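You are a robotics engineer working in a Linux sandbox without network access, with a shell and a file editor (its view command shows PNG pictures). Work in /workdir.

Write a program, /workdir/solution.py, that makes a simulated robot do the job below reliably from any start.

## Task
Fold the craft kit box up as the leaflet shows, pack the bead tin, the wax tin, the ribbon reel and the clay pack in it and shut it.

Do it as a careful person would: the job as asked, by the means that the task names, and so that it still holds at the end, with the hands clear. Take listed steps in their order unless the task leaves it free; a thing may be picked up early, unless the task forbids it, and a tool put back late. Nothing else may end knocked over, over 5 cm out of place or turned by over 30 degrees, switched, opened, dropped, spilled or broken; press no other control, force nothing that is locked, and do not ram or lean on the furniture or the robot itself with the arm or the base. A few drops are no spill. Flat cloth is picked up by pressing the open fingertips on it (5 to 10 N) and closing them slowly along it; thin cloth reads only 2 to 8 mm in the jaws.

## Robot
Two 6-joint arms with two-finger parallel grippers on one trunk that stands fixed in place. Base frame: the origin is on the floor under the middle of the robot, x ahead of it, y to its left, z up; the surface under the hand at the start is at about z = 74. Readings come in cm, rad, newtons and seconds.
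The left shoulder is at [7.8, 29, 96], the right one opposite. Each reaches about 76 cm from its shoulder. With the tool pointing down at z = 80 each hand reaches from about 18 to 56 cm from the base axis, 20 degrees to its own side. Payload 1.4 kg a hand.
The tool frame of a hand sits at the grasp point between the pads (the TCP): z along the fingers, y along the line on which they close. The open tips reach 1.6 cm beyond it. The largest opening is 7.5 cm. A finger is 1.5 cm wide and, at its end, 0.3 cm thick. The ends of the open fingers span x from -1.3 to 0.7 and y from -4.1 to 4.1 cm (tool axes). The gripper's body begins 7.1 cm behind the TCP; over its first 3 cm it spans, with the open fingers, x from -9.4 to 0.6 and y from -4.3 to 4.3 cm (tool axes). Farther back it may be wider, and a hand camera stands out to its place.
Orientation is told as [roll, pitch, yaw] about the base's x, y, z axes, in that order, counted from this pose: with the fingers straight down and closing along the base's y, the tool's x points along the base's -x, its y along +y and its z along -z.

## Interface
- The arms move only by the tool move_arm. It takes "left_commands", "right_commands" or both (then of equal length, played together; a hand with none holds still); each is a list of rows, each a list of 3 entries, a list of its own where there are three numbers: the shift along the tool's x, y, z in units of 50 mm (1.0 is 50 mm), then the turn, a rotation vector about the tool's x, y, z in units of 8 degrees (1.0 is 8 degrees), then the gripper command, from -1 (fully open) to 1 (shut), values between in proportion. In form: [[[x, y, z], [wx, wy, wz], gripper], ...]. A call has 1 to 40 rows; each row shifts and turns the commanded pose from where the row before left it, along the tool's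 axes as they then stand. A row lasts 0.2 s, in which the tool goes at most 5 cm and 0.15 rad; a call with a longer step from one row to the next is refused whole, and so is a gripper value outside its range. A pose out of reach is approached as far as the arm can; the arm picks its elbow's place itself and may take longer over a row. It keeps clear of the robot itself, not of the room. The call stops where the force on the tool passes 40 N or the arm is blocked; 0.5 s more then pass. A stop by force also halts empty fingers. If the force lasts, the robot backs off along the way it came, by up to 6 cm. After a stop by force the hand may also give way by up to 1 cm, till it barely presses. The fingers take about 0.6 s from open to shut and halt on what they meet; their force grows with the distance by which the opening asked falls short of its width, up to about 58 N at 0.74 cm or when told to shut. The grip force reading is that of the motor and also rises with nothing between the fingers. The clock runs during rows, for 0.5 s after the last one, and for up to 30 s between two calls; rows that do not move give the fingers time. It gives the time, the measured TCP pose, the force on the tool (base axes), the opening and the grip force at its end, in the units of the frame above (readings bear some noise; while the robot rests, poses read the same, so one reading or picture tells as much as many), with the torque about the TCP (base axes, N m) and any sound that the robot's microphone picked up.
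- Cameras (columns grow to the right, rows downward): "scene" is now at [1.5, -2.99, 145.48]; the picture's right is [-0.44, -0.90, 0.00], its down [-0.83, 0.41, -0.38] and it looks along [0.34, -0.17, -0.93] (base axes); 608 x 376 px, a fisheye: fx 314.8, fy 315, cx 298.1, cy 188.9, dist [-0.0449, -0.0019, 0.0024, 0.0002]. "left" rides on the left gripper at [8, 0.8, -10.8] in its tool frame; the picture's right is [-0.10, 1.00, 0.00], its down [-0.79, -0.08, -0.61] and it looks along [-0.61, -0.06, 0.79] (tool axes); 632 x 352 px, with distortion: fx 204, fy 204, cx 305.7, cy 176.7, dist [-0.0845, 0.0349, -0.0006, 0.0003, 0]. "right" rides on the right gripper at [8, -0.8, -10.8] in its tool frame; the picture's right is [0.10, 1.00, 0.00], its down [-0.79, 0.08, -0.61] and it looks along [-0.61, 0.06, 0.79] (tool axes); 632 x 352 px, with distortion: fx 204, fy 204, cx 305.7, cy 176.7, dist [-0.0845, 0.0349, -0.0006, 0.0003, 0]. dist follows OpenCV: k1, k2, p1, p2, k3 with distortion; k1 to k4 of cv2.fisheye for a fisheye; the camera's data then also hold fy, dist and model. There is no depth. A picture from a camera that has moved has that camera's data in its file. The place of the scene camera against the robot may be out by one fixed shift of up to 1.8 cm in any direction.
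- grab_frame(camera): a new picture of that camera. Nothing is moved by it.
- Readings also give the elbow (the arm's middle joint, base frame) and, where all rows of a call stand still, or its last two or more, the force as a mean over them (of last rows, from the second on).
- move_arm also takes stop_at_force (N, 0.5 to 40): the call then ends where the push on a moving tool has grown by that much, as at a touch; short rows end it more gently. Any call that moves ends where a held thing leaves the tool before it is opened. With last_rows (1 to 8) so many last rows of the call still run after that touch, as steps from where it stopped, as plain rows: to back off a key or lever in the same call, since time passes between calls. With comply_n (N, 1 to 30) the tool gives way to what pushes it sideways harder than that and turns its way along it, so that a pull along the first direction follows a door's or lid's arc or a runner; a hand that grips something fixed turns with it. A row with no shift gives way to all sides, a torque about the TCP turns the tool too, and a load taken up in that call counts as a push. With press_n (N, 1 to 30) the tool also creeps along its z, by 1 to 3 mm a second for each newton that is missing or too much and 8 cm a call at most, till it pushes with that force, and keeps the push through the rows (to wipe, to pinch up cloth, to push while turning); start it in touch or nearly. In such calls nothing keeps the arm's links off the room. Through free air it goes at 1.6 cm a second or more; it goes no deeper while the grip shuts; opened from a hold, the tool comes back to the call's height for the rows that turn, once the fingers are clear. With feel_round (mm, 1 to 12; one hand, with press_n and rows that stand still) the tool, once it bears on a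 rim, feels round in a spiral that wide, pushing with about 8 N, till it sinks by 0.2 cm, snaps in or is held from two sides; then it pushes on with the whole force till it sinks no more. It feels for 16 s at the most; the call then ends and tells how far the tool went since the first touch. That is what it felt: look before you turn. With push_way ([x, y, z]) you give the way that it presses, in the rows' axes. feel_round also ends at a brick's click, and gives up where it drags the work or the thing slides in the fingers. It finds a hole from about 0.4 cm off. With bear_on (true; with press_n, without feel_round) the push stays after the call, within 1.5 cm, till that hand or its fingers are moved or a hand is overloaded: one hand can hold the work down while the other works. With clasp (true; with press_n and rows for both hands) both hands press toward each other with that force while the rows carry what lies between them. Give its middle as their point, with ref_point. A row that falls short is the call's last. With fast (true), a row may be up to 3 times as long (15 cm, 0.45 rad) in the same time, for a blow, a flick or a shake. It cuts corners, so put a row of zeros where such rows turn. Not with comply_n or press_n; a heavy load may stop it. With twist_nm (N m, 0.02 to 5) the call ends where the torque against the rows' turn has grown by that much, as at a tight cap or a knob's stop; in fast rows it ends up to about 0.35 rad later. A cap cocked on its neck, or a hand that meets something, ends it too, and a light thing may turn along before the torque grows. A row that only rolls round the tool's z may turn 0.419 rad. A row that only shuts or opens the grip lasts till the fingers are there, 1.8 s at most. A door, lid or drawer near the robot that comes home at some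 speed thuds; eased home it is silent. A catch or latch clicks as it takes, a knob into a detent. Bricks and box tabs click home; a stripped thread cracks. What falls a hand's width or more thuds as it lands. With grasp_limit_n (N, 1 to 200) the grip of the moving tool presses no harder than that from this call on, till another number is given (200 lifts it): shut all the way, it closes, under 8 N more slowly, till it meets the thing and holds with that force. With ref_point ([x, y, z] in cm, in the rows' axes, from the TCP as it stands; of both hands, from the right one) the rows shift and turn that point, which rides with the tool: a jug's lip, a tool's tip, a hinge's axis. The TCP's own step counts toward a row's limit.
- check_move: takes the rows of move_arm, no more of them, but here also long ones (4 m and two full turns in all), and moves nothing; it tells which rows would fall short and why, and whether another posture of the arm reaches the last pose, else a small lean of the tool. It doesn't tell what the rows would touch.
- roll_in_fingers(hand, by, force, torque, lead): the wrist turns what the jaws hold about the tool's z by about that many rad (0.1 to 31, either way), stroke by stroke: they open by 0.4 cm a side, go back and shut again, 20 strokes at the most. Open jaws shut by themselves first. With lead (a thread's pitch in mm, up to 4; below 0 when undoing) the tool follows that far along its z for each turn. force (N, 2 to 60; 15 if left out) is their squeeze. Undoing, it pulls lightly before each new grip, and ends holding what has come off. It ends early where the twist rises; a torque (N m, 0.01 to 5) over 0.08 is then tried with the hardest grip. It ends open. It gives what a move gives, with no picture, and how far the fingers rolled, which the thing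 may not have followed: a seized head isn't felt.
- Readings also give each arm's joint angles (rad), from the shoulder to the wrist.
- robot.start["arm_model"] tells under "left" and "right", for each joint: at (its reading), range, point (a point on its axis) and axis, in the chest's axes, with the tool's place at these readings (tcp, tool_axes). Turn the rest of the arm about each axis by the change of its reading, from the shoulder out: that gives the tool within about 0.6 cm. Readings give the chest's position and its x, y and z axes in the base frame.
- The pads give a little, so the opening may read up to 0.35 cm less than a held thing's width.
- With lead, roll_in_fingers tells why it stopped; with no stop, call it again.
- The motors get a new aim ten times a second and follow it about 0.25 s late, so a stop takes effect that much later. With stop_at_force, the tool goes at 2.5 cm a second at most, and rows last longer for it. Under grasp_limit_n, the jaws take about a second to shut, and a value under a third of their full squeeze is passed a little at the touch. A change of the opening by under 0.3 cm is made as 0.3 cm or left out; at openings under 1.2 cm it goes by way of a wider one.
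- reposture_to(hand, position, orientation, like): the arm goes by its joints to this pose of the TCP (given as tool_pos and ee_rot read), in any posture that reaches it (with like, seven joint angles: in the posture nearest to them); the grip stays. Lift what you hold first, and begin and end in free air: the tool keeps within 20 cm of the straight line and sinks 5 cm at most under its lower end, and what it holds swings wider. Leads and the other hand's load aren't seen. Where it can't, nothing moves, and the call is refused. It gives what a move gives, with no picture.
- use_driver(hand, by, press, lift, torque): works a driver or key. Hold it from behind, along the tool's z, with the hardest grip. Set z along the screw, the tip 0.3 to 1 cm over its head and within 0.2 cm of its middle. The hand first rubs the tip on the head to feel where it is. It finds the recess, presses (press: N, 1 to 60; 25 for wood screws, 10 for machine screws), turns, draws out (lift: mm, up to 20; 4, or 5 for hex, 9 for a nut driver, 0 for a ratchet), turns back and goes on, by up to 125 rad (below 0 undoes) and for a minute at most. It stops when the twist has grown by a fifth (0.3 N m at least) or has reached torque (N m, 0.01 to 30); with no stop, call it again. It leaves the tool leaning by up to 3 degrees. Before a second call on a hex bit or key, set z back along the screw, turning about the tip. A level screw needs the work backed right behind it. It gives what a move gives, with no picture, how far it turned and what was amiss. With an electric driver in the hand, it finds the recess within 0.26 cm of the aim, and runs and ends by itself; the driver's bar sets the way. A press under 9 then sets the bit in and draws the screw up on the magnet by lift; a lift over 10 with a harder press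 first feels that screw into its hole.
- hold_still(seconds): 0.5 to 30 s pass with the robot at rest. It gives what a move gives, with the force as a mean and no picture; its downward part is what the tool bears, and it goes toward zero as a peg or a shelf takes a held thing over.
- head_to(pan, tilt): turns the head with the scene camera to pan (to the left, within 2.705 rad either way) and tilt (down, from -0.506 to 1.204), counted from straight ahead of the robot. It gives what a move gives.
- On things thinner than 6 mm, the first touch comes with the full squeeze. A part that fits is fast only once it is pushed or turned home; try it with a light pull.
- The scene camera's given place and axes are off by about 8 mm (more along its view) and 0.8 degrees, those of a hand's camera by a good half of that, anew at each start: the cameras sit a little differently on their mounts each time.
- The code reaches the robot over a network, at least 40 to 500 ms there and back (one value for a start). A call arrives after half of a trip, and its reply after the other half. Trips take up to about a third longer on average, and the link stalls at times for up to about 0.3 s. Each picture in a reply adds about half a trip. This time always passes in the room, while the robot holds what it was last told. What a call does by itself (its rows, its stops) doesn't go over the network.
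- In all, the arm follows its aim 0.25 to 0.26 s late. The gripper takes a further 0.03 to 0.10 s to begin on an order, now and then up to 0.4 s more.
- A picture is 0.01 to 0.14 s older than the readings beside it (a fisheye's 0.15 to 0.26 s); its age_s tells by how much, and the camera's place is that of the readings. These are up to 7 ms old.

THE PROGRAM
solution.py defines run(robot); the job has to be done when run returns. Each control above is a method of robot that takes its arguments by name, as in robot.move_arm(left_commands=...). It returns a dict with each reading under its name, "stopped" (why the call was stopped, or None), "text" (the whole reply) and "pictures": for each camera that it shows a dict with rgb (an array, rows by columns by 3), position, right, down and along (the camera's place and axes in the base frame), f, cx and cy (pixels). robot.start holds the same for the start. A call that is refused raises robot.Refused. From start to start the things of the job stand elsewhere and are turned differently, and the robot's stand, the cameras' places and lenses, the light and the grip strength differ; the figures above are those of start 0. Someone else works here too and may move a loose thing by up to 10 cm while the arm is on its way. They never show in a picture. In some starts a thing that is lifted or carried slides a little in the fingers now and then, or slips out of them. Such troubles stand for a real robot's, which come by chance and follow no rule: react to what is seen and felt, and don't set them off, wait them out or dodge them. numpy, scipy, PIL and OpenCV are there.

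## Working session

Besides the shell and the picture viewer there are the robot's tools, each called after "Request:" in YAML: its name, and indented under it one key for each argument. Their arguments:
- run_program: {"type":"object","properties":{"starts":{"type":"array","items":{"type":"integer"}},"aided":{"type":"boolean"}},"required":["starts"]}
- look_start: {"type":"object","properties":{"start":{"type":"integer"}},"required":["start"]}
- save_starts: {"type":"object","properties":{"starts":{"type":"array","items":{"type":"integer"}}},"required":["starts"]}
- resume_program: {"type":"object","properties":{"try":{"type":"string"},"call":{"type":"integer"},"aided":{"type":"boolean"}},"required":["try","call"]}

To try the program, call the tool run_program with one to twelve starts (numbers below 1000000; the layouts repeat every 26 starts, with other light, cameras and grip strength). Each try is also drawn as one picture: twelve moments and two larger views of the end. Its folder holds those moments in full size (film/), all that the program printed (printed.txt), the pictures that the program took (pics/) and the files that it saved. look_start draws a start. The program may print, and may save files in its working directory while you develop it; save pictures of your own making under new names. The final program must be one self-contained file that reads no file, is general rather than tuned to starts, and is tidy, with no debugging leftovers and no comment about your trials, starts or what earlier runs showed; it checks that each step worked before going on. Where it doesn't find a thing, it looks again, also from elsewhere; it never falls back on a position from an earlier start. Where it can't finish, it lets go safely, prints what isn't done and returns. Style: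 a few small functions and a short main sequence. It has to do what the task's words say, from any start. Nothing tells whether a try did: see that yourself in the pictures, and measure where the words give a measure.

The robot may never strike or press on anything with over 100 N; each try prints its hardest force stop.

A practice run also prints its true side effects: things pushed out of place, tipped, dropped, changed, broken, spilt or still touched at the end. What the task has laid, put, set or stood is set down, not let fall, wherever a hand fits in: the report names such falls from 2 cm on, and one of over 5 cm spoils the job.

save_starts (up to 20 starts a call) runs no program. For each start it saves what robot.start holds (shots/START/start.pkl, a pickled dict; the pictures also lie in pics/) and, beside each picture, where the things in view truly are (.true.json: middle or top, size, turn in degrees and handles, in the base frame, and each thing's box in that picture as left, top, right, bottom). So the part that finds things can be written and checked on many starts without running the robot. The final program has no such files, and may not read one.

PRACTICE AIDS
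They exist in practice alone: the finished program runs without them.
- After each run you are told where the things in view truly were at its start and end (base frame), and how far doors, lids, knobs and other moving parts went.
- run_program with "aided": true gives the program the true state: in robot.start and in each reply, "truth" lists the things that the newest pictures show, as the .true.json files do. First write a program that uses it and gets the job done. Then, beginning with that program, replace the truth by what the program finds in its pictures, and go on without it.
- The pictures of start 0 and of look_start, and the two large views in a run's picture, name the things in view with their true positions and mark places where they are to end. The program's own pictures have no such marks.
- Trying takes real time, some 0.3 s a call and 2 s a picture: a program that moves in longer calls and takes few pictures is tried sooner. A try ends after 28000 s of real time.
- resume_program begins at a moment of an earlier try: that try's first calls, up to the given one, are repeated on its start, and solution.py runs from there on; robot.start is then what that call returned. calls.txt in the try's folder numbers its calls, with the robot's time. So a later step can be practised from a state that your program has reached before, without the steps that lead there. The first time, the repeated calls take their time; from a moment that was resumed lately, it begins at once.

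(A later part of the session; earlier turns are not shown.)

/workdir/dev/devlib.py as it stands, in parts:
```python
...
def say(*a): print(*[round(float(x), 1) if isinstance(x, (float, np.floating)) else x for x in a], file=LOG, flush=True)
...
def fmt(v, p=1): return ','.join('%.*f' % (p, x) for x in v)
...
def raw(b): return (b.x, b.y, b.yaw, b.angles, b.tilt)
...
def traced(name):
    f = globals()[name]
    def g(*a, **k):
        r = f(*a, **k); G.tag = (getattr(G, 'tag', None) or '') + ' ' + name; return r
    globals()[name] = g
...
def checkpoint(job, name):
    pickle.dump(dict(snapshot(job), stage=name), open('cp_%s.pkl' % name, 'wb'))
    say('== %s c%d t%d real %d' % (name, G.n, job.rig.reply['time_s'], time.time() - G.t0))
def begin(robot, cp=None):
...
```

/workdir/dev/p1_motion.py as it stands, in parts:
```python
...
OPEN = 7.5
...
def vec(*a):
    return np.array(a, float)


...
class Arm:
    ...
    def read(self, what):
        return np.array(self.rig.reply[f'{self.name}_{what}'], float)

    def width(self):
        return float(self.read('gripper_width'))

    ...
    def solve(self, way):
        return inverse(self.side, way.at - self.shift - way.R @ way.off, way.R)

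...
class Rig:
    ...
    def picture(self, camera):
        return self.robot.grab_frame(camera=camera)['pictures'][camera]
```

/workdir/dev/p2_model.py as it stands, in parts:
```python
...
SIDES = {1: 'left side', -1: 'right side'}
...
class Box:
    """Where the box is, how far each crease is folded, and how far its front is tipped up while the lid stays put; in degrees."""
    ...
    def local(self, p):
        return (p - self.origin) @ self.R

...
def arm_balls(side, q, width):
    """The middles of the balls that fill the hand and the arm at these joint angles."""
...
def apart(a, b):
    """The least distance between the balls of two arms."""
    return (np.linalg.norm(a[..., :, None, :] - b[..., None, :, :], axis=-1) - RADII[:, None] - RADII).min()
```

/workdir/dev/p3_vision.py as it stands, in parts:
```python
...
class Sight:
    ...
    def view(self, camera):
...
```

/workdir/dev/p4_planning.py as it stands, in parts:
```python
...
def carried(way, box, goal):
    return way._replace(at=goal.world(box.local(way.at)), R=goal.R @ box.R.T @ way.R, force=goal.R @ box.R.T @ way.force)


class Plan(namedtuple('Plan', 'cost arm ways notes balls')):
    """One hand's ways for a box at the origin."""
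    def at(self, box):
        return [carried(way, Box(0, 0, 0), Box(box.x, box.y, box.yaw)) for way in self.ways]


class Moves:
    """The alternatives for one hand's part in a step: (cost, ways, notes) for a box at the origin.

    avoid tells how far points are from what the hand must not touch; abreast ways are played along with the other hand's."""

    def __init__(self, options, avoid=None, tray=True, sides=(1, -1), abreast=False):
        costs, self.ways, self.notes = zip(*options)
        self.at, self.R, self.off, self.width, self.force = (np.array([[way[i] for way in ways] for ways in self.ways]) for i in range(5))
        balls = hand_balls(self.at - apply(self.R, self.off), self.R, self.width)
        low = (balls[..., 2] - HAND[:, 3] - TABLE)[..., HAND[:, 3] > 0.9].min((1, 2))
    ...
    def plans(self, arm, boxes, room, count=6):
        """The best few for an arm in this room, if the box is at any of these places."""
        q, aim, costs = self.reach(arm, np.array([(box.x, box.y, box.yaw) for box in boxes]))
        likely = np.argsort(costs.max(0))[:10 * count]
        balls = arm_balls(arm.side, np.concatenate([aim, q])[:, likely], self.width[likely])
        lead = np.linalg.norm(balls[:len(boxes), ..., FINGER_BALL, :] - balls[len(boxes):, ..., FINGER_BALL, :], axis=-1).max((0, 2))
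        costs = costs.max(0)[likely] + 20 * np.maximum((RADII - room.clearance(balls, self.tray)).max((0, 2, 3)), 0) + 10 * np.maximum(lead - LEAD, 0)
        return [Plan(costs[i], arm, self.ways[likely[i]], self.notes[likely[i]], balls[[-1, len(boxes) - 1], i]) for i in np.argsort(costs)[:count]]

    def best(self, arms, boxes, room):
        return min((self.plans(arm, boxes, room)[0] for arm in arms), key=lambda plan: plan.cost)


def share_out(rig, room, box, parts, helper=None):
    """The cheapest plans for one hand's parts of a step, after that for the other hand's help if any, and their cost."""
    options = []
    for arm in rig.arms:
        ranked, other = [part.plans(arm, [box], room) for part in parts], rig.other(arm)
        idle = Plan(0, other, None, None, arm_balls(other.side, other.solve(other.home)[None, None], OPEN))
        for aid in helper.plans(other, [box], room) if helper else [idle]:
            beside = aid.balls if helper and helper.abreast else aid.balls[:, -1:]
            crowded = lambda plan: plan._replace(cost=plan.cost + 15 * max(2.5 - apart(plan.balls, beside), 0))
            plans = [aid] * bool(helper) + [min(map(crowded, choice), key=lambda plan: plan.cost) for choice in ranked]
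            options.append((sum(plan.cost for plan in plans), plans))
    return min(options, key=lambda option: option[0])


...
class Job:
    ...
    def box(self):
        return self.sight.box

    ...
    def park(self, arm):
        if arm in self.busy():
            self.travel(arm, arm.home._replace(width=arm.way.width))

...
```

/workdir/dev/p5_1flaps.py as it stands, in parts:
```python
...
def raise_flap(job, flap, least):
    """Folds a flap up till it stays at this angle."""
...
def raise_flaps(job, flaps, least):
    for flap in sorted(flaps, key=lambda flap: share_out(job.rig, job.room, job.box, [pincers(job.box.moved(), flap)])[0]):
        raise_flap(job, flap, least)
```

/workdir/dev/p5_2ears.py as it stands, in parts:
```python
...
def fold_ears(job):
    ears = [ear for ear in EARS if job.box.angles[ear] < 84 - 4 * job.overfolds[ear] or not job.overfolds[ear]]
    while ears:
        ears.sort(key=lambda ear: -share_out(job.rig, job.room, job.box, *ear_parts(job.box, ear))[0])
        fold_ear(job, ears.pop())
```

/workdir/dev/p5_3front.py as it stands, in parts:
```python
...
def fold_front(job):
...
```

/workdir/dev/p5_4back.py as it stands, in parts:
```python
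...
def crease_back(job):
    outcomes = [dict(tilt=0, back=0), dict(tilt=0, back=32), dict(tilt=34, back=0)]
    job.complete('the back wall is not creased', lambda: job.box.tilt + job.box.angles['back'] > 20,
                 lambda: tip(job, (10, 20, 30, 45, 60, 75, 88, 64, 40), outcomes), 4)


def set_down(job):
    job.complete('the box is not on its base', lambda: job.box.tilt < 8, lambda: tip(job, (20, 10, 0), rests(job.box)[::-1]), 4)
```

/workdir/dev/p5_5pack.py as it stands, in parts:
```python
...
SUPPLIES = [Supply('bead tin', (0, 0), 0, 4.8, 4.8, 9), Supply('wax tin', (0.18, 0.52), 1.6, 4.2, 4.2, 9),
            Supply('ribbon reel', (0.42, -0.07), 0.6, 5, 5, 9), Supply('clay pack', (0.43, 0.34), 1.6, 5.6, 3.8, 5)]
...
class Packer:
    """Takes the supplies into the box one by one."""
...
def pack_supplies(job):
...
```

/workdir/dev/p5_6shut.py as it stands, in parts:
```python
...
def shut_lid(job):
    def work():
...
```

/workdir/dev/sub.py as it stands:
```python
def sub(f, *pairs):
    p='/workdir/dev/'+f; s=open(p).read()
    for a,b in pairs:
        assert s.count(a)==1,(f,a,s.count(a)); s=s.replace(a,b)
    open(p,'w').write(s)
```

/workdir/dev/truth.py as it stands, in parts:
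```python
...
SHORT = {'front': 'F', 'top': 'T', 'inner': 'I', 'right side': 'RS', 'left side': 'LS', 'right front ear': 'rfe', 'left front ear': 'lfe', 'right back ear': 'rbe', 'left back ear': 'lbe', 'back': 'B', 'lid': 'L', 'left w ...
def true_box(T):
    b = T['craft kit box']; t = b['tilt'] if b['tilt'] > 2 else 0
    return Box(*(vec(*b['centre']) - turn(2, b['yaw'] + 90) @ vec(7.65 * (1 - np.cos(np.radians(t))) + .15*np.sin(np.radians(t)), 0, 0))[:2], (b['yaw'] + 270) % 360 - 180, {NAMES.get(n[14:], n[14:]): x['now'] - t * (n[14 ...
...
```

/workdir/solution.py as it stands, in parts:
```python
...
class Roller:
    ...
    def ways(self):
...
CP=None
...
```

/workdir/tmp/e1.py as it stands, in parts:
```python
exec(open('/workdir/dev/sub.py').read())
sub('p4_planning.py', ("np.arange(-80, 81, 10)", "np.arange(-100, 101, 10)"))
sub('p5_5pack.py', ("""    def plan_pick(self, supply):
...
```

```bash
cd /workdir/dev; cat p5_5pack.py p5_6shut.py p6_main.py
```

```text
# ---------------------------------------------------------------- packing

# A supply's hue beside the tray's grey (log of red over green and of green over blue), how far down its flank has that hue,
# its length and width, and the grip that it bears.
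Supply = namedtuple('Supply', 'name hue flank length width grip')
SUPPLIES = [Supply('bead tin', (0, 0), 0, 4.8, 4.8, 9), Supply('wax tin', (0.18, 0.52), 1.6, 4.2, 4.2, 9),
            Supply('ribbon reel', (0.42, -0.07), 0.6, 5, 5, 9), Supply('clay pack', (0.43, 0.34), 1.6, 5.6, 3.8, 5)]
SLOTS = [(3.5, 3.4), (3.5, -3.4), (-2.6, 3.4), (-2.6, -3.4)]
CELL, DRAW = 0.2, 3.9


def grid(half):
    return np.dstack(np.meshgrid(*[np.arange(-half, half + CELL / 2, CELL)] * 2, 0)[:3])


def stencil(supply, yaw, slant):
    """Weights that add up the supply's top and flank, as seen at this slant, and take off a band round them."""
    u, v, _ = np.moveaxis(np.abs([(grid(6) + depth * slant) @ turn(2, yaw) for depth in np.linspace(0, supply.flank, 3)]), -1, 0)
    out = np.hypot(u, v) - supply.width / 2 if supply.length == supply.width else np.maximum(u - supply.length / 2, v - supply.width / 2)
    inside, band = out.min(0) < -0.1, np.abs(out.min(0) - 0.5) < 0.5
    return (inside / inside.sum() - band / band.sum()).astype(np.float32)


def find_supply(view, grey, supply, around, span):
    """How clearly a supply shows near a place, and a frame that lies where and as it does."""
    points = grid(span + 4) + vec(around.x, around.y, TABLE + 2.2)
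    red, green, blue = np.moveaxis(np.log(view.sample(points, cv2.GaussianBlur(view.rgb, (0, 0), 0.7)) + 10) - grey, -1, 0)
    tolerance = 0.33 if any(supply.hue) else np.minimum(0.03 + (red + green + blue) / 5, 0.3)
    like = np.clip(tolerance - np.hypot(red - green - supply.hue[0], green - blue - supply.hue[1]), 0, 0.22).astype(np.float32)
    for operation, size in ((cv2.MORPH_CLOSE, 9), (cv2.MORPH_TOPHAT, 37)):
        like = cv2.morphologyEx(like, operation, cv2.getStructuringElement(cv2.MORPH_ELLIPSE, (size, size)))
    like *= view.sample(points, view.unhidden(margin=-0.3))
    yaws = range(0, 180 if supply.length > supply.width else 1, 10)
    slant = np.clip((around.origin - view.eye) / (view.eye[2] - TABLE - 1.3), -1.3, 1.3) * (1, 1, 0)
    scores = np.array([cv2.filter2D(like, -1, stencil(supply, yaw, slant)) for yaw in yaws]) * (np.linalg.norm(grid(span + 4), axis=-1) < span)
    turned, *cell = np.unravel_index(scores.argmax(), scores.shape)
    return scores.max(), Box(*points[tuple(cell)][:2], yaws[turned])


def beside(points, spots):
    """How far points are from supplies that lie at these spots."""
    return np.min([np.maximum(np.hypot(points[..., 0] - x, points[..., 1] - y) - 2.5, points[..., 2] - TABLE - 2.2) for x, y in [(0, 999), *spots]], 0)


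def astride(u, v, z, pitch, heading, width, push=0):
    """Jaws round a supply that lies at u, v, their ends so far over its ground."""
    x = np.interp(pitch, (-30, 0, 45), (-1.3, -0.5, 0.7))
    low = max((corner - x) * np.sin(np.radians(pitch)) for corner in (-1.3, 0.7))
    return Box(0, 0, 0).way(vec(u, v, z + low + 0.35), pose(pitch, heading=heading), width, (0, 0, -push), vec(x, 0, 1.6))


def pickings(supply, avoid):
    """From a place with a good view down to a supply, and up again."""
    options, oblong = [], supply.length > supply.width
    for heading, (pitch, short) in product(range(0, 360, 15), [*product((-25, -12, 0, 10, 20, 30, 38, 45), [0]), *[(45, 1)] * oblong]):
        askew, endwise = oblong * abs((heading + 45) % 90 - 45), oblong and 45 < heading % 180 < 135
        if askew + short <= 15 * (not endwise):
            back = -turn(2, heading)[:2, 0]
            ways = [astride(*max(pitch - 20, 0) / 4 * back, 8 + max(pitch, 0) / 10, min(pitch, 32), heading, OPEN)]
            ways += [astride(*(short + z * max(pitch, 0) / 130) * back, z, pitch, heading, OPEN, push) for z, push in ((4, 0), (0, 2.5), (4, 0))]
            options.append((abs(pitch - 10) / 4 + askew + 12 * endwise + 15 * short, ways, (pitch, supply.length if endwise else supply.width)))
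    return Moves(options, avoid, tray=False)


def layings(box, supply, pick, free):
    """From above the box down to a free slot, and up again; the hand is pitched much as it was when it took the supply."""
    (held, size), options = pick.notes, []
    headings = [a for a in range(0, 360, 15) if supply.length == supply.width or abs((a + 45) % 90 - 45) <= 15]
    for slot, heading, pitch in product(free, headings, held + np.arange(-24, 17, 8)):
        steps = (8, 0, 0), (0, 0, 3), (0, size + 0.8, 1), (8, size + 0.8, 0)
        askew = (supply.length > supply.width) * (heading % 90 > 0)
        options.append((abs(pitch - held) ** 2 / 30 + 8 * askew, [astride(*slot, z, pitch, heading, width, push) for z, width, push in steps], slot))
    return Moves(options, lambda balls: np.minimum(box.distance(balls, WALLS), beside(balls, set(SLOTS) - set(free))), sides=(pick.arm.side,))


def tray_hooks(heading):
    """Shut fingers inside the tray's rim draw it against this heading."""
    rim = 9.8 / np.abs(turn(2, heading)[:2, 0]).max()
    steps = (2, 9, 0, 0), (2, 0, 0, 3), (0, 0, 1.5, 3), (-DRAW, 0, 3, 3), (1 - DRAW, 1, 0, 0), (1 - DRAW, 6, 0, 0)
    return Moves([(pitch / 4, [astride(*(inside - rim) * turn(2, heading)[:2, 0], z, pitch, heading, 0)._replace(force=turn(2, heading) @ vec(-pull, 0, -push))
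                               for inside, z, pull, push in steps], None) for pitch in (15, 25, 35)], tray=False)


class Packer:
    """Takes the supplies into the box one by one."""

    def __init__(self, job):
        self.job, self.rig, self.greys, self.free, self.drawn = job, job.rig, {}, list(SLOTS), False
        self.spots = dict.fromkeys(SUPPLIES, Box(*job.room.tray))

    def sighted(self, view, supply, span):
        """Looks for a supply round where it was; tells whether it is there."""
        floor = put(self.job.room.tray, np.array(list(product(range(-8, 9, 2), range(-8, 9, 2), [TABLE + 0.4]))))
        colours = view.sample(floor[None], view.rgb)[0][view.sample(floor[None], view.unhidden(self.job.box.rim()))[0] > 0.9]
        if len(colours) >= 30:
            self.greys[view.camera] = np.log(np.median(colours, 0) + 10)
        grey = self.greys.get(view.camera, self.greys.get('scene'))
        score, spot = find_supply(view, grey, supply, self.spots[supply], span) if grey is not None else (0, None)
        if score > 0.09:
            self.spots[supply] = spot
        return score > 0.09

    def seek(self, supplies):
        """Finds supplies with one camera after the other, ever farther from where they were."""
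        for arm in self.rig.arms:
            self.job.park(arm)
        for span, camera in product((10, 18, 32), ('scene', 'right', 'left')):
            view = self.job.sight.view(camera)
            if not (supplies := [supply for supply in supplies if not self.sighted(view, supply, span)]):
                return
        raise Failed(f'the {supplies[0].name} was not found')

    def picks(self, supply):
        """The good plans for taking a supply, one for each arm and pitch, the cheapest first."""
        spot, box = self.spots[supply], self.job.box
        others = [(other.x, other.y) for other in self.spots.values() if other is not spot]
        others += [box.world((*slot, 0))[:2] for slot in SLOTS if slot not in self.free]
        world = lambda balls: spot.world(balls - TABLE * Z)
        moves = pickings(supply, lambda balls: np.minimum(box.distance(world(balls), WALLS), beside(world(balls), others)))
        plans = sorted((plan for arm in self.rig.arms for plan in moves.plans(arm, [spot], self.job.room, 40)), key=lambda plan: plan.cost)
        return [plan for i, plan in enumerate(plans)
                if plan.cost < plans[0].cost + 20 and not any(other.arm is plan.arm and other.notes == plan.notes for other in plans[:i])]

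    def plan_carry(self, supply, picks):
        """The pick that goes best with laying the supply into the box, and the plan for that."""
        box, shape = self.job.box, self.job.box.moved()
        lays = [layings(shape, supply, pick, self.free) for pick in picks]
        costs = [pick.cost + min(lay.best([pick.arm], [box], self.job.room).cost, 30 + max(20 - pick.notes[0], 0)) for pick, lay in zip(picks, lays)]
        spread = shape.folded(front=0, back=0, **dict.fromkeys(SIDES.values(), 0))
        return picks[np.argmin(costs)], *self.job.arrange(lays[np.argmin(costs)], shapes=[spread], content=20)

    def draw_tray(self, spot):
        """Draws the tray a little nearer, to bring its far corner within reach."""
        room, self.drawn = self.job.room, True
        arm = min(self.rig.arms, key=lambda arm: np.hypot(spot.x - 6, spot.y - 30 * arm.side))
        heading = np.degrees(np.arctan2(spot.y - 30 * arm.side, spot.x - 6))
        plan = tray_hooks(heading - room.tray[2]).best([arm], [Box(*room.tray)], room)
        self.job.park(self.rig.other(arm))
        self.job.travel(arm, plan.at(Box(*room.tray))[0]._replace(width=OPEN))
        if (tray := find_tray(self.job.sight.view(arm.name), room.tray[:, None] + np.outer((3, 3, 9), (-1, 1)))) is not None:
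            room.tray = tray
        arm.go(*plan.at(Box(*room.tray)), step=0.8)
        room.tray = room.tray - DRAW * turn(2, heading)[:, 0]

    def pick_up(self, supply, plan):
        """Looks from close by and takes a supply; gives the ways that led to it, or None if it has moved or is missed."""
        arm, before = plan.arm, self.spots[supply]
        self.job.park(self.rig.other(arm))
        self.job.travel(arm, plan.at(before)[0])
        if not self.sighted(self.job.sight.view(arm.name), supply, 3):
            return None
        spot = self.spots[supply]
        turned = (spot.yaw - before.yaw + 90) % 180 - 90
        if abs(turned) > 30:
            return None
        _, *ways = plan.at(Box(spot.x, spot.y, before.yaw + turned))
        arm.go(*ways[:2], step=1.3)
        if not self.holds(arm, supply, plan.notes[1]):
            return self.job.let_go(arm)
        return ways

    def holds(self, arm, supply, size):
        arm.grip(0, supply.grip, still=4)
        return abs(arm.width() - size) < 0.8

    def lay_down(self, supply, plan, size, source):
        """Tells whether the supply has got into its slot; if it cannot, it is put back."""
        arm = plan.arm
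        for attempt in range(3):
            with suppress(Halted):
                arm.go(lifted(source[2]._replace(width=0) if attempt == 0 else arm.way, 4), step=1.3)
                _, down, opened, up = self.job.approach(plan, berth=3.5)
                arm.go(down, step=1.2)
                if arm.miss()[2] > -1.2 - 0.4 * attempt and arm.width() > size - 0.8:
                    arm.go(opened, step=9, still=2)
                    arm.go(up, step=1.5)
                    return True
            if not self.holds(arm, supply, size):
                self.spots[supply] = Box(*arm.point()[:2], 0)
                return False
        self.job.travel(arm, source[0]._replace(width=0), berth=3.5)
        arm.go(source[1]._replace(width=0), source[1], source[2])
        return False

    def pack(self, supply):
        for _ in range(8):
            try:
                spot, picks = self.spots[supply], self.picks(supply)
                inside, far = self.job.box.local(spot.origin)[:2], np.hypot(spot.x - 6, abs(spot.y) - 30) > 61
                if picks[0].cost > 60 and np.abs(inside).max() < 7:
                    return self.free.remove(min(self.free, key=lambda slot: np.linalg.norm(inside - slot)))
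                if picks[0].cost > 35 and far and not self.drawn and np.abs(within(self.job.room.tray, spot.origin)).max() < 10:
                    self.draw_tray(spot)
                elif picks[0].cost > 500:
                    raise Failed(f'the {supply.name} is out of reach')
                else:
                    pick, lay = self.plan_carry(supply, picks)
                    if (source := self.pick_up(supply, pick)) and self.lay_down(supply, lay, pick.notes[1], source):
                        return self.free.remove(lay.notes)
            except Halted:
                self.job.withdraw()
            self.seek(self.spots)
        raise Failed(f'the {supply.name} is not packed')


def pack_supplies(job):
    packer = Packer(job)
    packer.seek(SUPPLIES)
    while packer.spots:
        supply = min(packer.spots, key=lambda supply: packer.picks(supply)[0].cost - 4 * (supply.length - supply.width))
        packer.pack(supply)
        del packer.spots[supply]
    job.room.heap = 0.5


# ---------------------------------------------------------------- shutting the lid

# The creases of the back and of the lid, how far from its crease the lid is pushed (beyond 14: by its edge), and how hard.
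SWING = [(45, 0, 15, 0.3), (60, 1, 15, 0.5), (75, 3, 15, 0.8), (88, 6, 15, 1), (90, 18, 11.5, 1.5), (90, 32, 9, 2), (90, 45, 7, 2.5), (90, 58, 7, 3)]
# The creases of the lid and of the tuck, and the pushes on them.
TUCK_IN = [(58, 42, 3, 0), (58, 52, 3, 1.5), (58, 68, 3, 3), (59, 85, 3.5, 4.5), (61, 104, 4, 5), (66, 106, 4, 5), (72, 106, 5, 5),
           (77, 106, 12, 5), (83, 106, 16, 4)]
# The corners of the shut fingers at their end and a little behind it.
END, FLANK = (np.array(list(product((x, 0.7), (-y, y), [z]))) for x, y, z in ((-1.3, 0.3, 1.6), (-3.7, 0.85, -0.8)))


def swing(box):
    """The rows of SWING from where the lid stands."""
    back, lid = box.angles['back'], box.angles['lid']
    rows = [(max(row[0], back), max(row[1], min(lid, 58)), *row[2:]) for row in SWING if sum(row[:2]) > min(back + lid + 5, 140)]
    return [(back, lid, rows[0][2], 0)] + rows


def lid_push(shape, r, push, R):
    """The flank of the shut fingers pushes the lid by its edge or its tuck, or their end pushes its face."""
    at, normal = shape.on('lid', 12.45 + min(r, 14.3), 0, -CARD / 2), shape.frame('lid')[0][:, 2]
    corners, towards = (FLANK, vec(-1, 0, 0)) if r > 14 else (END, normal)
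    if r > 14:
        u, _, z = shape.on('tuck', 30.8, 0) - at
        at[0] += max(u + z * overhang(R), 0)
    return Box(0, 0, 0).way(at, R, 0, push * normal, corners[np.argmax(corners @ (R @ DOWN).T @ towards)])


def overhang(R):
    return 0.23 * abs(R[0, 1]) - R[0, 2] / R[2, 2]


def lid_pushes(box):
    rows = swing(box) + [(90, lid, 7, push) for lid, _, push, _ in TUCK_IN[:1] * 2 + TUCK_IN] + [(90, 90, 9, 16)]
    shapes, options = [(box.folded(back=back, lid=lid), r, push) for back, lid, r, push in rows], []
    for heading, pitch, first, last in product(range(-90, 91, 30), (-12, 0, 12, 24), (-15, 0, 15), (0, 12, 24)):
        turns = turn(1, np.interp([sum(row[:2]) for row in rows], (45, 130), (first, last))) @ pose(pitch, heading=heading)
        ways = [lid_push(*shape, R) for shape, R in zip(shapes, turns)]
        start = ways[0]._replace(at=ways[0].at + vec(2.5, 0, 0))
        cost = 60 * max(overhang(turns[0]) - 0.25, 0) + 0.15 * (abs(pitch) + abs(last - 12))
        options.append((cost, [start._replace(at=start.at + 8 * Z), start] + ways, (heading, pitch, first, last)))
    return Moves(options)


def tuck_guides(box):
    """Shut fingers keep the box from sliding while the lid swings up, and then steer the tuck in behind the front wall."""
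    edges = [(box.folded(back=90, lid=lid, tuck=tuck).on('tuck', 30.8, 0, -CARD / 2), push) for lid, tuck, _, push in TUCK_IN]
    aside = (-12, edges[0][0][2] - 1.6, 22, 0)
    steps = [(-11, 11, 22, 0), (-10, 3.6, 35, 0)] + [(-8.2, 3.6, 35, 0)] * len(swing(box)) + [(-12, 4, 35, 0), aside]
    steps += [(min(u - 0.3, -5.7), max(z - 1.6, 5.4), 22, push) for (u, _, z), push in edges] + [aside]
    return Moves([(abs(slant) / 5, [box.way(vec(u, 0, z), turn(1, -lean) @ turn(0, slant) @ turn(2, 90 * flip), 0, (push, 0, 0))
                                    for u, z, lean, push in steps], (flip, slant)) for flip, slant in product((1, -1), range(-30, 31, 10))], abreast=True)


def shut_lid(job):
    def work():
        shape, tucking = job.box.moved(), len(TUCK_IN) + 1
        guide, push = job.arrange(lid_pushes(shape), helper=tuck_guides(shape))
        guide.arm.go(*job.approach(guide)[1:3], grasp_limit_n=200)
        push.arm.go(*job.approach(push, alone=False)[1:-tucking])
        job.sight.expect(job.box.folded(back=90, lid=58), place=0.6, back=4, lid=8, tuck=8)
        job.look(guide.arm, push.arm)
        guiding, pushing = guide.at(job.box), push.at(job.box)
        job.sight.expect(guesses=[dict(back=58, lid=48, tuck=60), dict(back=90, lid=75, tuck=100), dict(back=90, lid=89, tuck=92)],
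                         place=0.6, back=5, lid=6, tuck=6)
        guide.arm.go(*guiding[-tucking - 2:-tucking])
        job.rig.play({guide.arm: guiding[-tucking:-1], push.arm: pushing[-tucking:-1]}, step=0.7)
        guide.arm.go(guiding[-2]._replace(force=np.zeros(3)), guiding[-1])
        push.arm.go(pushing[-1], still=3)
        push.arm.go(lifted(pushing[-1], 0), lifted(pushing[-1], 16))
        for arm in job.rig.arms:
            job.park(arm)

    job.complete('the lid is not shut', lambda: job.box.angles['back'] + job.box.angles['lid'] > 173, work, 5)


def run(robot):
    job = Job(robot)
    try:
        job.survey()
        raise_flaps(job, SIDES.values(), 86)
        fold_ears(job)
        fold_front(job)
        crease_back(job)
        raise_flaps(job, ('left wing', 'right wing'), 90)
        raise_flap(job, 'tuck', 38)
        set_down(job)
        pack_supplies(job)
        shut_lid(job)
    except (Failed, Halted) as trouble:
        print(f'The job is not done: {trouble}; the steps after that were left out.')
        if job.room:
            job.withdraw()
```

```bash
cd /workdir/dev; cat devlib.py x3.py mk.sh logs.sh mall.sh mock.py truth.py sub.py
```

```text
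import pickle, time, functools
LOG = open('log.txt', 'w'); CALLS = open('moves.txt', 'w'); T = {}; SHOTS = []; G = type('G', (), dict(n=0, moved=0, job=None, old={}, old2={}, pics=[], t0=time.time()))
def say(*a): print(*[round(float(x), 1) if isinstance(x, (float, np.floating)) else x for x in a], file=LOG, flush=True)
def note_truth(r):
    for t in r.get('truth', []): T[t['name']] = dict(t, when=G.n)
_call = Rig.call
def dev_call(s, control, **a):
    r = _call(s, control, **a); note_truth(r); G.n += 1; G.moved = G.n
    for arm in getattr(s, 'arms', ()):
        if arm.name + '_commands' in a:
            (p, R), (p0, R0) = arm.reading(), arm.aim
            print(G.n, arm.name[0], 'rows', len(a[arm.name + '_commands']), 't%.1f' % r['time_s'], 'at', fmt(arm.point(arm.way.off)), 'miss', fmt(arm.point(arm.way.off) - arm.way.at), 'lead', fmt(p0 - p), '%.0f deg' % np.degrees(Rotation.from_matrix(R.T @ R0).magnitude()),
                  'want', fmt(arm.way.force, 0), 'F', fmt(arm.read('ft_force'), 0), 'w%.1f/%.1f' % (arm.width(), arm.way.width), 'g%.0f' % arm.read('grip_force'), state(G.old2), file=CALLS, flush=True)
    if hasattr(s, 'arms') and G.job and G.job.room and control == 'move_arm':
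        d = apart(*[x.balls()[0] for x in s.arms])
        if d < 0.5: say('   APART', G.n, d)
    if r['stopped']: say('   STOP', G.n, r['stopped'][:120])
    for l in r['text'].lower().split('\n'):
        if any(x in l for x in ('sound', 'heard', 'click', 'thud', 'micro', 'short', 'reach', 'body')) and l[:40] != (r['stopped'] or '').lower()[:40]: say('   TEXT', G.n, l[:170])
    return r
Rig.call = dev_call
def dev_picture(s, camera):
    x = s.robot.grab_frame(camera=camera); note_truth(x); G.n = getattr(G, 'n', 0) + 1; return x['pictures'][camera]
Rig.picture = dev_picture
def fmt(v, p=1): return ','.join('%.*f' % (p, x) for x in v)
def state(old=G.old):
    if 'craft kit box' not in T: return ''
    b = true_box(T); new = {k: round(v) for k, v in b.angles.items() if abs(v - old.get(k, 0)) >= 1.5}; old.update(new)
    return '[%.1f %.1f y%d%s] ' % (b.x, b.y, b.yaw, ' t%d' % b.tilt if b.tilt else '') + ' '.join('%s%d' % (SHORT[k], v) for k, v in new.items())
def log(arm, tag=''):
    b, w = G.job.box.folded(tilt=0), arm.way
    say('  %s %s at %s err %s F %s w%.1f |' % (tag, arm.name[0], fmt(b.local(arm.point(w.off))), fmt((arm.point(w.off) - w.at) @ b.R), fmt(arm.read('ft_force') @ b.R, 0), arm.width()), state())
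def raw(b): return (b.x, b.y, b.yaw, b.angles, b.tilt)
_update = Sight.update
def dev_update(s, views):
    pre = (raw(s.box), s.errors.copy(), s.doubt.copy()); guesses = s.guesses; ok = _update(s, views); n = len(SHOTS)
    SHOTS.append(dict(views=[(v.camera, v.picture, v.pivots, v.turns, v.balls) for v in views], pre=pre, guesses=guesses, T=dict(T), ok=ok, box=raw(s.box), errors=s.errors, cp=snapshot(G.job)))
    for v in views: cv2.imwrite('look%03d%s.jpg' % (n, v.camera[0]), draw(s.box, v, 1))
    if 'craft kit box' in T:
        b = true_box(T); bad = {SHORT[k]: '%d/%d' % (s.box.angles[k], v) for k, v in b.angles.items() if abs(s.box.angles[k] - v) > (6 if 'ear' not in k or v > 0 else 15) and any(NAMES.get(m[14:], m[14:]) == k and t['when'] >= G.moved for m, t in T.items())}
        off = vec(s.box.x - b.x, s.box.y - b.y, s.box.yaw - b.yaw, s.box.tilt - b.tilt)
        if not ok or bad or abs(off[2:]).max() > 4 or abs(off[:2]).max() > 2.2: say('   look', n, ''.join(v.camera[0] for v in views), ok, fmt(off), bad)
    elif not ok: say('   look', n, ''.join(v.camera[0] for v in views), ok)
    return ok
Sight.update = dev_update
_arrange = Job.arrange
def dev_arrange(s, *a, **k):
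    t = time.time(); plans = _arrange(s, *a, **k); t = time.time() - t
    if max(p.cost for p in plans) > 15 or len(plans) > 1: say('   plans', *['%s%.0f:%s' % (p.arm.name[0], p.cost, str(p.notes).replace(' ', '')[:30]) for p in plans])
    return plans
Job.arrange = dev_arrange
_slide = Job.slide
def dev_slide(s, plan, goal):
    b = s.box; _slide(s, plan, goal); say('   slide %s%.0f' % (plan.arm.name[0], plan.cost), *[fmt((x.x, x.y, x.yaw), 0) for x in (b, goal, s.box)])
Job.slide = dev_slide
_look = Job.look
def dev_look(s, *a, **k):
    _look(s, *a, **k)
    if getattr(G, 'tag', None): say(G.tag, 'c%d t%d' % (G.n, s.rig.reply['time_s']), '#%d' % (len(SHOTS) - 1), state() or ' '.join('%s%d' % (SHORT[n], x) for n, x in s.box.angles.items() if abs(x) > 2)); G.tag = None
Job.look = dev_look
def traced(name):
    f = globals()[name]
    def g(*a, **k):
        r = f(*a, **k); G.tag = (getattr(G, 'tag', None) or '') + ' ' + name; return r
    globals()[name] = g
_withdraw = Job.withdraw
def dev_withdraw(s):
    import sys; say('   HALTED c%d' % G.n, str(sys.exc_info()[1])[:20]); _withdraw(s)
Job.withdraw = dev_withdraw
def dump(): pickle.dump(SHOTS, open('shots.pkl', 'wb'))
def snapshot(job):
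    s = job.sight
    return dict(n=G.n, box=raw(job.box), errors=s.errors, doubt=s.doubt, fingers={k: list(v) for k, v in s.fingers.items()}, room=job.room and job.room.__dict__, T=dict(T))
def checkpoint(job, name):
    pickle.dump(dict(snapshot(job), stage=name), open('cp_%s.pkl' % name, 'wb'))
    say('== %s c%d t%d real %d' % (name, G.n, job.rig.reply['time_s'], time.time() - G.t0))
def begin(robot, cp=None):
    job = G.job = Job(robot); note_truth(robot.start)
    if cp is None:
        job.survey(); say('room', job.room.tray, job.room.leaflet, state())
    else:
        import base64; c = pickle.loads(base64.b64decode(cp[min(cp, key=lambda t: abs(t - robot.start['time_s']))])); s = job.sight; s.box, s.errors, s.doubt, s.fingers = Box(*c['box']), c['errors'], c['doubt'], c['fingers']
        job.room = Room.__new__(Room); job.room.__dict__ = c['room']; T.update({k: v for k, v in c['T'].items() if k not in T}); G.n = c['n']; G.stage = c.get('stage')
        for arm in job.rig.arms:
            e = s.errors[CAMERAS[arm.name]]; arm.offsets, arm.shift = np.radians(e[:6]), e[6:]; arm.anchor()
    return job
def guarded(f):
    def run(robot):
        try: f(robot)
        except (Failed, Halted) as e: say('FAILED', e)
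        finally:
            if G.job and getattr(G, 'quiet', True): G.job.rig.picture('scene'); say('last', state())
            dump(); say('end real %d' % (time.time() - G.t0))
    return run
for n in ('catch', 'overfold', 'lock'): traced(n)
_pe = push_ear
def push_ear(job, ear, plan, guesses):
    t = ' %s %s' % (SHORT[ear], 'press' if plan.ways[0].width else 'sweep'); G.tag = None
    ap = job.approach
    def approach(*a, **k):
        w = ap(*a, **k); G.tag = t; return w
    job.approach = approach
    try: _pe(job, ear, plan, guesses)
    finally: del job.approach
STEPS = dict(sides=raise_sides, ears=fold_ears, front=fold_front)
@guarded
def run(robot):
    job = begin(robot, CP); names = list(STEPS)
    for n in names[names.index(G.stage) + 1 if CP else 0:]: STEPS[n](job); checkpoint(job, n)
#!/bin/bash
# mk.sh exp.py [checkpoint.pkl ...]
cd /workdir/dev; cat p[0-5]_*.py truth.py devlib.py > ../solution.py; x=$1; shift; cd /workdir
python3 - "$@" >> solution.py <<'PY'
import sys, base64, pickle, os
cps = {}
for f in sys.argv[1:]:
    d = open(f, 'rb').read(); n = pickle.loads(d)['n']; run = os.path.dirname(f)
    t = [float(l.split()[1]) for l in open(run + '/calls.txt') if l.split()[0] == str(n)][0]
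    cps[t] = base64.b64encode(d).decode(); print('resume', os.path.basename(run), n, t, file=sys.stderr)
print('CP=%r' % (cps or None))
PY
cat dev/$x >> solution.py; python3 -m py_compile solution.py
#!/bin/bash
# logs.sh [run number] : logs of all starts of a run
cd /workdir; n=${1:-$(ls runs | tail -1 | cut -c1-3)}
for d in runs/${n}_*; do echo "##### $d"; cut -c1-${2:-220} $d/log.txt; grep -A12 Traceback $d/printed.txt | tail -6; done; date
#!/bin/bash
cd /workdir; python3 dev/mock.py "$1" $(seq 0 12) > tmp/m1.txt 2>&1 & python3 dev/mock.py "$1" $(seq 13 25) > tmp/m2.txt 2>&1; wait; cat tmp/m1.txt tmp/m2.txt
# dry run without the simulator: python3 dev/mock.py "<python statements using job>" starts...
exec(open('/workdir/dev/vt.py').read())
import traceback
class Fake:
    class Refused(Exception): pass
    def __init__(s, st):
        s.start = start(st); s.r = {k: v for k, v in s.start.items() if k != 'pictures'}; s.calls = s.rows = 0; s.least = 9; s.worst = {}
        s.pose = {n: (vec(*s.r[n + '_tool_pos']), Rotation.from_euler('xyz', s.r[n + '_ee_rot']).as_matrix() @ DOWN) for n in ('left', 'right')}
    def out(s):
        for n, (p, R) in s.pose.items(): s.r[n + '_tool_pos'], s.r[n + '_ee_rot'] = p, Rotation.from_matrix(R @ DOWN).as_euler('xyz')
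        s.calls += 1; s.r['time_s'] += .9; return dict(s.r)
    def note(s, k, v, *more):
        if v < s.worst.get(k, (99,))[0]: s.worst[k] = (round(float(v), 2), s.tag, *more)
    def move_arm(s, left_commands=None, right_commands=None, **o):
        assert not (left_commands and right_commands) or len(left_commands) == len(right_commands)
        for i in range(len(left_commands or right_commands)):
            for n, rows in (('left', left_commands), ('right', right_commands)):
                if not rows: continue
                assert 1 <= len(rows) <= 40
                d, w, g = rows[i]; assert np.linalg.norm(d) <= 1 and np.linalg.norm(w) * np.radians(8) <= .15 and -1 <= g <= 1
                p, R = s.pose[n]; s.pose[n] = p + R @ vec(*d) * 5, R @ Rotation.from_rotvec(vec(*w) * np.radians(8)).as_matrix()
                s.r['text'] = ''; s.r[n + '_gripper_width'] = max((1 - g) / 2 * OPEN, s.thick)
                s.note('slack', slack(inverse(1 if n == 'left' else -1, *s.pose[n])))
            balls = [arm_balls(sd, inverse(sd, *s.pose[n]), s.r[n + '_gripper_width']) for n, sd in (('left', 1), ('right', -1))]
            s.note('apart', apart(*balls)); c = np.array([s.room.clearance(b, False) - RADII for b in balls]); i = np.unravel_index(c.argmin(), c.shape); s.note('room', c.min(), i[1], np.array(balls)[i].round())
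            s.rows += 1; s.r['time_s'] += .2
        return s.out()
    thick = .3; tag = ''
    def reposture_to(s, hand, position, orientation): s.pose[hand] = vec(*position), Rotation.from_euler('xyz', orientation).as_matrix() @ DOWN; return s.out()
    def head_to(s, **k): return s.out()
    def hold_still(s, **k): return s.out()
def mock_look(s, *arms, scene=True):
    s.looks += len(arms or s.busy()) + scene; g = s.sight.guesses[-1]; s.sight.guesses = ({},)
    s.sight.box = s.box.folded(**{k: np.float64(min(a, s.box.angles[k] + 55) if k in FLAPS and 'lid' not in g else min(a, 88) if k in EARS else a) for k, a in g.items()})
Arm.miss = lambda s: np.zeros(3)
Job.look = mock_look
_sl, _ar = Job.slide, Job.arrange
def sl(s, plan, goal): s.notes.append('>%s%.0f(%d,%d,%d)' % (plan.arm.name[0], plan.cost, goal.x, goal.y, goal.yaw)); s.rig.robot.tag = 'slide'; _sl(s, plan, goal)
def ar(s, *a, **k):
    t = time.time(); n = sys._getframe(1).f_code.co_name; p = _ar(s, *a, **k); s.rig.robot.tag = n; s.slow = max(s.slow, time.time() - t)
    s.notes.append('+'.join('%s%.0f' % (x.arm.name[0], x.cost) for x in p)); return p
Job.slide, Job.arrange = sl, ar
def mock_sighted(s, view, supply, span):
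    t = LAY[s.job.st][supply.name]; d = s.job.room.tray - s.job.tray0; s.spots[supply] = Box(t['centre'][0] + d[0], t['centre'][1] + d[1], t['yaw'] % 180 * (supply.length > supply.width)); return True
Packer.sighted = mock_sighted
Sight.view = lambda s, c: None
find_tray = lambda *a: None
_pu, _ld = Packer.pick_up, Packer.lay_down
def pu(s, supply, plan): s.rig.robot.thick = plan.notes[1]; s.rig.robot.tag = 'pick'; s.job.notes.append('%s:%s%.0f/%d' % (supply.name[0], plan.arm.name[0], plan.cost, plan.notes[0])); return _pu(s, supply, plan)
def ld(s, *a): s.rig.robot.tag = 'lay'; r = _ld(s, *a); s.rig.robot.thick = .3; return r
Packer.pick_up, Packer.lay_down = pu, ld
_dt = Packer.draw_tray
def dt(s, spot): s.job.notes.append('DRAW'); s.rig.robot.tag = 'draw'; _dt(s, spot)
Packer.draw_tray = dt
DONE = dict(front=90, top=80, inner=100, **{k: 88 for k in [*EARS, *SIDES.values()]})
OPENBOX = {**DONE, 'back': 32, 'left wing': 92, 'right wing': 92, 'tuck': 48}
def mock(st, **angles):
    T = LAY[st]; f = Fake(st); job = Job(f); job.notes, job.looks, job.slow = [], 0, 0
    job.sight.box = true_box(T).folded(**angles); t = T['supplies tray']; l = [v for k, v in T.items() if 'leaflet' in k or 'stand' in k]
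    f.room = job.room = Room(vec(*t['centre'][:2], t['yaw'] % 90), LEAF[st], TAB[st])
    for arm in job.rig.arms: arm.go(Way(vec(29, 28 * arm.side, TABLE + 24), DOWN, TIP, OPEN, np.zeros(3)), step=3)
    f.worst = {}; job.st, job.tray0 = st, job.room.tray.copy(); return job
TAB = pickle.load(open('/workdir/tmp/tab.pkl', 'rb'))
LEAF = pickle.load(open('/workdir/tmp/leaf.pkl', 'rb'))
if __name__ == '__main__' and len(sys.argv) > 1:
    for st in map(int, sys.argv[2:] or range(26)):
        job = mock(st); f = job.rig.robot; t = time.time(); b = job.box
        try: exec(sys.argv[1])
        except Failed as e: job.notes.append('FAILED %s' % e)
        print(st, '(%d,%d,%d)' % (b.x, b.y, b.yaw), *job.notes, '| c%d t%d p%d cpu%d/%d' % (f.calls, f.r['time_s'], job.looks, time.time() - t, job.slow), *['%s%s' % (k, v) for k, v in f.worst.items() if v[0] < {'slack': .02, 'apart': 1.5, 'room': -2}[k]], flush=True)
np.set_printoptions(legacy="1.25", precision=1, suppress=True, linewidth=200)
NAMES = {'front wall': 'front', 'wall top': 'top', 'inner wall': 'inner', 'back wall': 'back', 'left lid wing': 'left wing', 'right lid wing': 'right wing', 'lid flap': 'tuck'}
SHORT = {'front': 'F', 'top': 'T', 'inner': 'I', 'right side': 'RS', 'left side': 'LS', 'right front ear': 'rfe', 'left front ear': 'lfe', 'right back ear': 'rbe', 'left back ear': 'lbe', 'back': 'B', 'lid': 'L', 'left wing': 'lw', 'tuck': 'tk', 'right wing': 'rw', 'base': 'b'}
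def true_box(T):
    b = T['craft kit box']; t = b['tilt'] if b['tilt'] > 2 else 0
    return Box(*(vec(*b['centre']) - turn(2, b['yaw'] + 90) @ vec(7.65 * (1 - np.cos(np.radians(t))) + .15*np.sin(np.radians(t)), 0, 0))[:2], (b['yaw'] + 270) % 360 - 180, {NAMES.get(n[14:], n[14:]): x['now'] - t * (n[14:] == 'back wall') for n, x in T.items() if 'now' in x}, t)
def draw(box, view, k=1, text=''):
    im = cv2.resize(view.picture['rgb'][..., ::-1], None, fx=k, fy=k, interpolation=cv2.INTER_CUBIC)
    pts, out, panel, rim = seen_edges(box.frames(), view)
    for p, r in zip(view.pixels(pts), rim): cv2.circle(im, tuple(int(x) for x in np.round(((p + .5) * k - .5) * 8)), 7, (255, 0, 0) if r else (0, 200, 0), -1, cv2.LINE_AA, 3)
    cv2.putText(im, text, (5, 20), 0, .6, (0, 255, 0), 2); return im
def sub(f, *pairs):
    p='/workdir/dev/'+f; s=open(p).read()
    for a,b in pairs:
        assert s.count(a)==1,(f,a,s.count(a)); s=s.replace(a,b)
    open(p,'w').write(s)
```

```bash
cd /workdir; cat > tmp/whole.txt <<'E'
raise_flaps(job, SIDES.values(), 86); job.notes.append('|'); fold_ears(job); job.notes.append('|'); fold_front(job); job.notes.append('|'); crease_back(job); job.notes.append('|'); raise_flaps(job, ('left wing', 'right wing'), 90); raise_flap(job, 'tuck', 38); job.notes.append('|'); set_down(job); job.notes.append('|'); pack_supplies(job); job.notes.append('|'); shut_lid(job)
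E
time python3 dev/mock.py "$(cat tmp/whole.txt)" 0 1 2>&1 | tail -30
```

```text
0 (37,16,-8) l2 l2 l2 l2 | >l0(31,15,-18) l0+r9+r9 >l2(31,3,22) r0+l7+l4 >l0(49,18,-18) l2+r11+r7 >l0(52,18,2) r5+l22+l4 | >l0(46,9,32) l1+r4 | >r2(31,6,52) l30 | >l2(28,12,-8) l4 l4 >r2(31,21,-28) l4 l4 >r1(40,30,-98) l4 | l1 | >l0(43,15,-118) r0 c:r2/20 r10 w:r2/20 r14 r:r7/38 r20 b:r10/45 | >l0(46,6,-98) l0+r2 | c243 t762 p122 cpu32/7 slack(0.0, 'lay') apart(-4.65, 'slide')
1 (33,11,43) >l0(34,21,43) l9 l9 >l0(43,18,23) l2 l2 | r4+l19+l4 >l0(43,18,33) l0+r8+r4 >l0(49,21,13) r3+l59+l16 >r15(34,6,83) r17+l22+l3 | l6+r15 | >l0(37,12,63) l22 | >l2(43,0,113) l2 l2 >l0(49,3,123) l4 l4 >l0(46,6,93) l4 | l1 | >l0(40,21,63) r2 b:r5/30 l0 r:l5/30 r4 c:r13/45 >l0(43,21,73) r2 w:r29/45 | >l0(37,12,73) r2+l1 | c247 t775 p125 cpu41/15 apart(-0.46, 'work')
real	1m14.997s
user	1m13.647s
sys	0m1.492s
```

```bash
cd /workdir; python3 - <<'E'
exec(open('/workdir/dev/sub.py').read())
sub('p4_planning.py',
("""        return [carried(way, Box(0, 0, 0), Box(box.x, box.y, box.yaw)) for way in self.ways]
""", """        return [carried(way, Box(0, 0, 0), Box(box.x, box.y, box.yaw)) for way in self.ways]

    def crowded(self, balls=None):
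        \"\"\"The plan made dearer for coming near to the other arm, which has these balls or else is at home.\"\"\"
        other = self.arm.rig.other(self.arm)
        balls = arm_balls(other.side, other.solve(other.home), OPEN) if balls is None else balls
        return self._replace(cost=self.cost + 15 * max(2.5 - apart(self.balls, balls), 0))


def cheapest(plans):
    return min(plans, key=lambda plan: plan.cost)
"""),
("balls[[-1, len(boxes) - 1], i])", "balls[:, i])"),
("""        return min((self.plans(arm, boxes, room)[0] for arm in arms), key=lambda plan: plan.cost)
""", """        return cheapest(plan.crowded() for arm in arms for plan in self.plans(arm, boxes, room))
"""),
("""        ranked, other = [part.plans(arm, [box], room) for part in parts], rig.other(arm)
        idle = Plan(0, other, None, None, arm_balls(other.side, other.solve(other.home)[None, None], OPEN))
        for aid in helper.plans(other, [box], room) if helper else [idle]:
            beside = aid.balls if helper and helper.abreast else aid.balls[:, -1:]
            crowded = lambda plan: plan._replace(cost=plan.cost + 15 * max(2.5 - apart(plan.balls, beside), 0))
            plans = [aid] * bool(helper) + [min(map(crowded, choice), key=lambda plan: plan.cost) for choice in ranked]
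""", """        ranked = [part.plans(arm, [box], room) for part in parts]
        for aid in helper.plans(rig.other(arm), [box], room) if helper else [None]:
            beside = aid and (aid.balls if helper.abreast else aid.balls[:, -1:])
            plans = [aid] * bool(aid) + [cheapest(plan.crowded(beside) for plan in choice) for choice in ranked]
"""))
sub('p5_5pack.py', ("sorted((plan for arm in self.rig.arms for plan in moves.plans", "sorted((plan.crowded() for arm in self.rig.arms for plan in moves.plans"))
E
cat > dev/x3.py <<'E'
for n in ('catch', 'overfold', 'lock', 'tip'): traced(n)
_pe = push_ear
def push_ear(job, ear, plan, guesses):
    t = ' %s %s' % (SHORT[ear], 'press' if plan.ways[0].width else 'sweep'); G.tag = None
    ap = job.approach
    def approach(*a, **k):
        w = ap(*a, **k); G.tag = t; return w
    job.approach = approach
    try: _pe(job, ear, plan, guesses)
    finally: del job.approach
def item(name):
    t = T.get(name)
    return '' if not t else 'true %s y%d' % (fmt(t['centre']), t.get('yaw', 0) % 180)
_sg = Packer.sighted
def sg(s, view, supply, span):
    ok = _sg(s, view, supply, span); b = s.spots[supply]; t = T.get(supply.name)
    if view not in G.pics: G.pics.append(view); cv2.imwrite('seek%03d%s.jpg' % (G.n, view.camera[0]), view.picture['rgb'][..., ::-1]); SHOTS.append(dict(seek=G.n, view=(view.camera, view.picture, view.pivots, view.turns, view.balls), errors=s.job.sight.errors, T=dict(T), tray=s.job.room.tray, box=raw(s.job.box)))
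    if not ok or span < 5 or t and np.hypot(b.x - t['centre'][0], b.y - t['centre'][1]) > 2: say('   sighted', G.n, view.camera, supply.name, span, ok, fmt((b.x, b.y, b.yaw)), item(supply.name))
    return ok
Packer.sighted = sg
_pu, _ld, _dt = Packer.pick_up, Packer.lay_down, Packer.draw_tray
def pu(s, supply, plan):
    r = _pu(s, supply, plan); say(' pick c%d' % G.n, supply.name, '%s%.0f' % (plan.arm.name[0], plan.cost), plan.notes, bool(r), 'w%.1f' % plan.arm.width()); return r
def ld(s, supply, plan, *a):
    r = _ld(s, supply, plan, *a); say(' lay c%d' % G.n, supply.name, plan.notes, r); return r
def dt(s, spot): _dt(s, spot); say(' draw c%d' % G.n, s.job.room.tray)
Packer.pick_up, Packer.lay_down, Packer.draw_tray = pu, ld, dt
def pack_all(job):
    pack_supplies(job)
    if 'craft kit box' in T:
        for arm in job.rig.arms: job.park(arm)
        job.rig.picture('scene'); b = true_box(T); say('   items', *[fmt(b.local(vec(*T[x.name]['centre']))) for x in SUPPLIES if x.name in T])
def shut(job):
    cp = job.complete
    def complete(what, done, work, tries):
        def w(): work(); G.tag = ' shut'
        cp(what, done, w, tries)
    job.complete = complete; shut_lid(job)
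STEPS = dict(sides=lambda job: raise_flaps(job, SIDES.values(), 86), ears=fold_ears, front=fold_front, back=crease_back,
             wings=lambda job: raise_flaps(job, ('left wing', 'right wing'), 90), tuck=lambda job: raise_flap(job, 'tuck', 38), down=set_down, pack=pack_all, shut=shut)
@guarded
def run(robot):
    job = begin(robot, CP); names = list(STEPS)
    for n in names[names.index(G.stage) + 1 if CP else 0:]: STEPS[n](job); checkpoint(job, n)
E
bash dev/mk.sh x3.py; time python3 dev/mock.py "$(cat tmp/whole.txt)" 0 11 2>&1 | tail -30
```

```text
0 (37,16,-8) l2 l2 l2 l2 | >l0(31,15,-18) l0+r9+r9 >l2(31,3,22) r0+l7+l4 >l0(49,18,-18) l2+r11+r7 >l0(52,18,2) r5+l22+l4 | >l0(46,9,32) l1+r4 | >r2(31,6,52) l30 | >l2(28,12,-8) l4 l4 >r2(31,21,-28) l4 l4 >l3(40,30,-98) l4 | l1 | >l0(43,15,-118) r0 c:r2/20 r10 w:r2/20 r14 r:r7/38 r20 b:r10/45 | >l0(46,6,-98) l0+r2 | c241 t752 p122 cpu34/7 slack(0.0, 'lay')
11 (35,20,-13) l2 l2 >l0(37,18,-13) l2 l2 | >l0(34,18,-23) l0+r13+r12 >l2(34,30,-53) r5+l11+l3 >l2(31,12,27) r0+l18+l4 >l8(49,15,7) l0+r16+r9 | l2+r6 | >l10(31,33,-73) l25 | l2 l2 l4 l4 l15 | l2 | >l2(34,24,-43) l0 c:l2/20 l0 b:l5/30 l0 w:l5/30 l6 r:l0/10 | >l0(37,15,-93) l2+r2 | c223 t702 p113 cpu27/3 slack(0.0, 'work') room(-3.06, 'work', 15, array([18., 12., 87.]))
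real	1m2.296s
user	1m1.191s
sys	0m1.264s
```

```bash
cd /workdir; (nohup python3 dev/mock.py "$(cat tmp/whole.txt)" $(seq 0 25) > tmp/mwhole.txt 2>&1 &) ; echo ok
```

```text
ok
```

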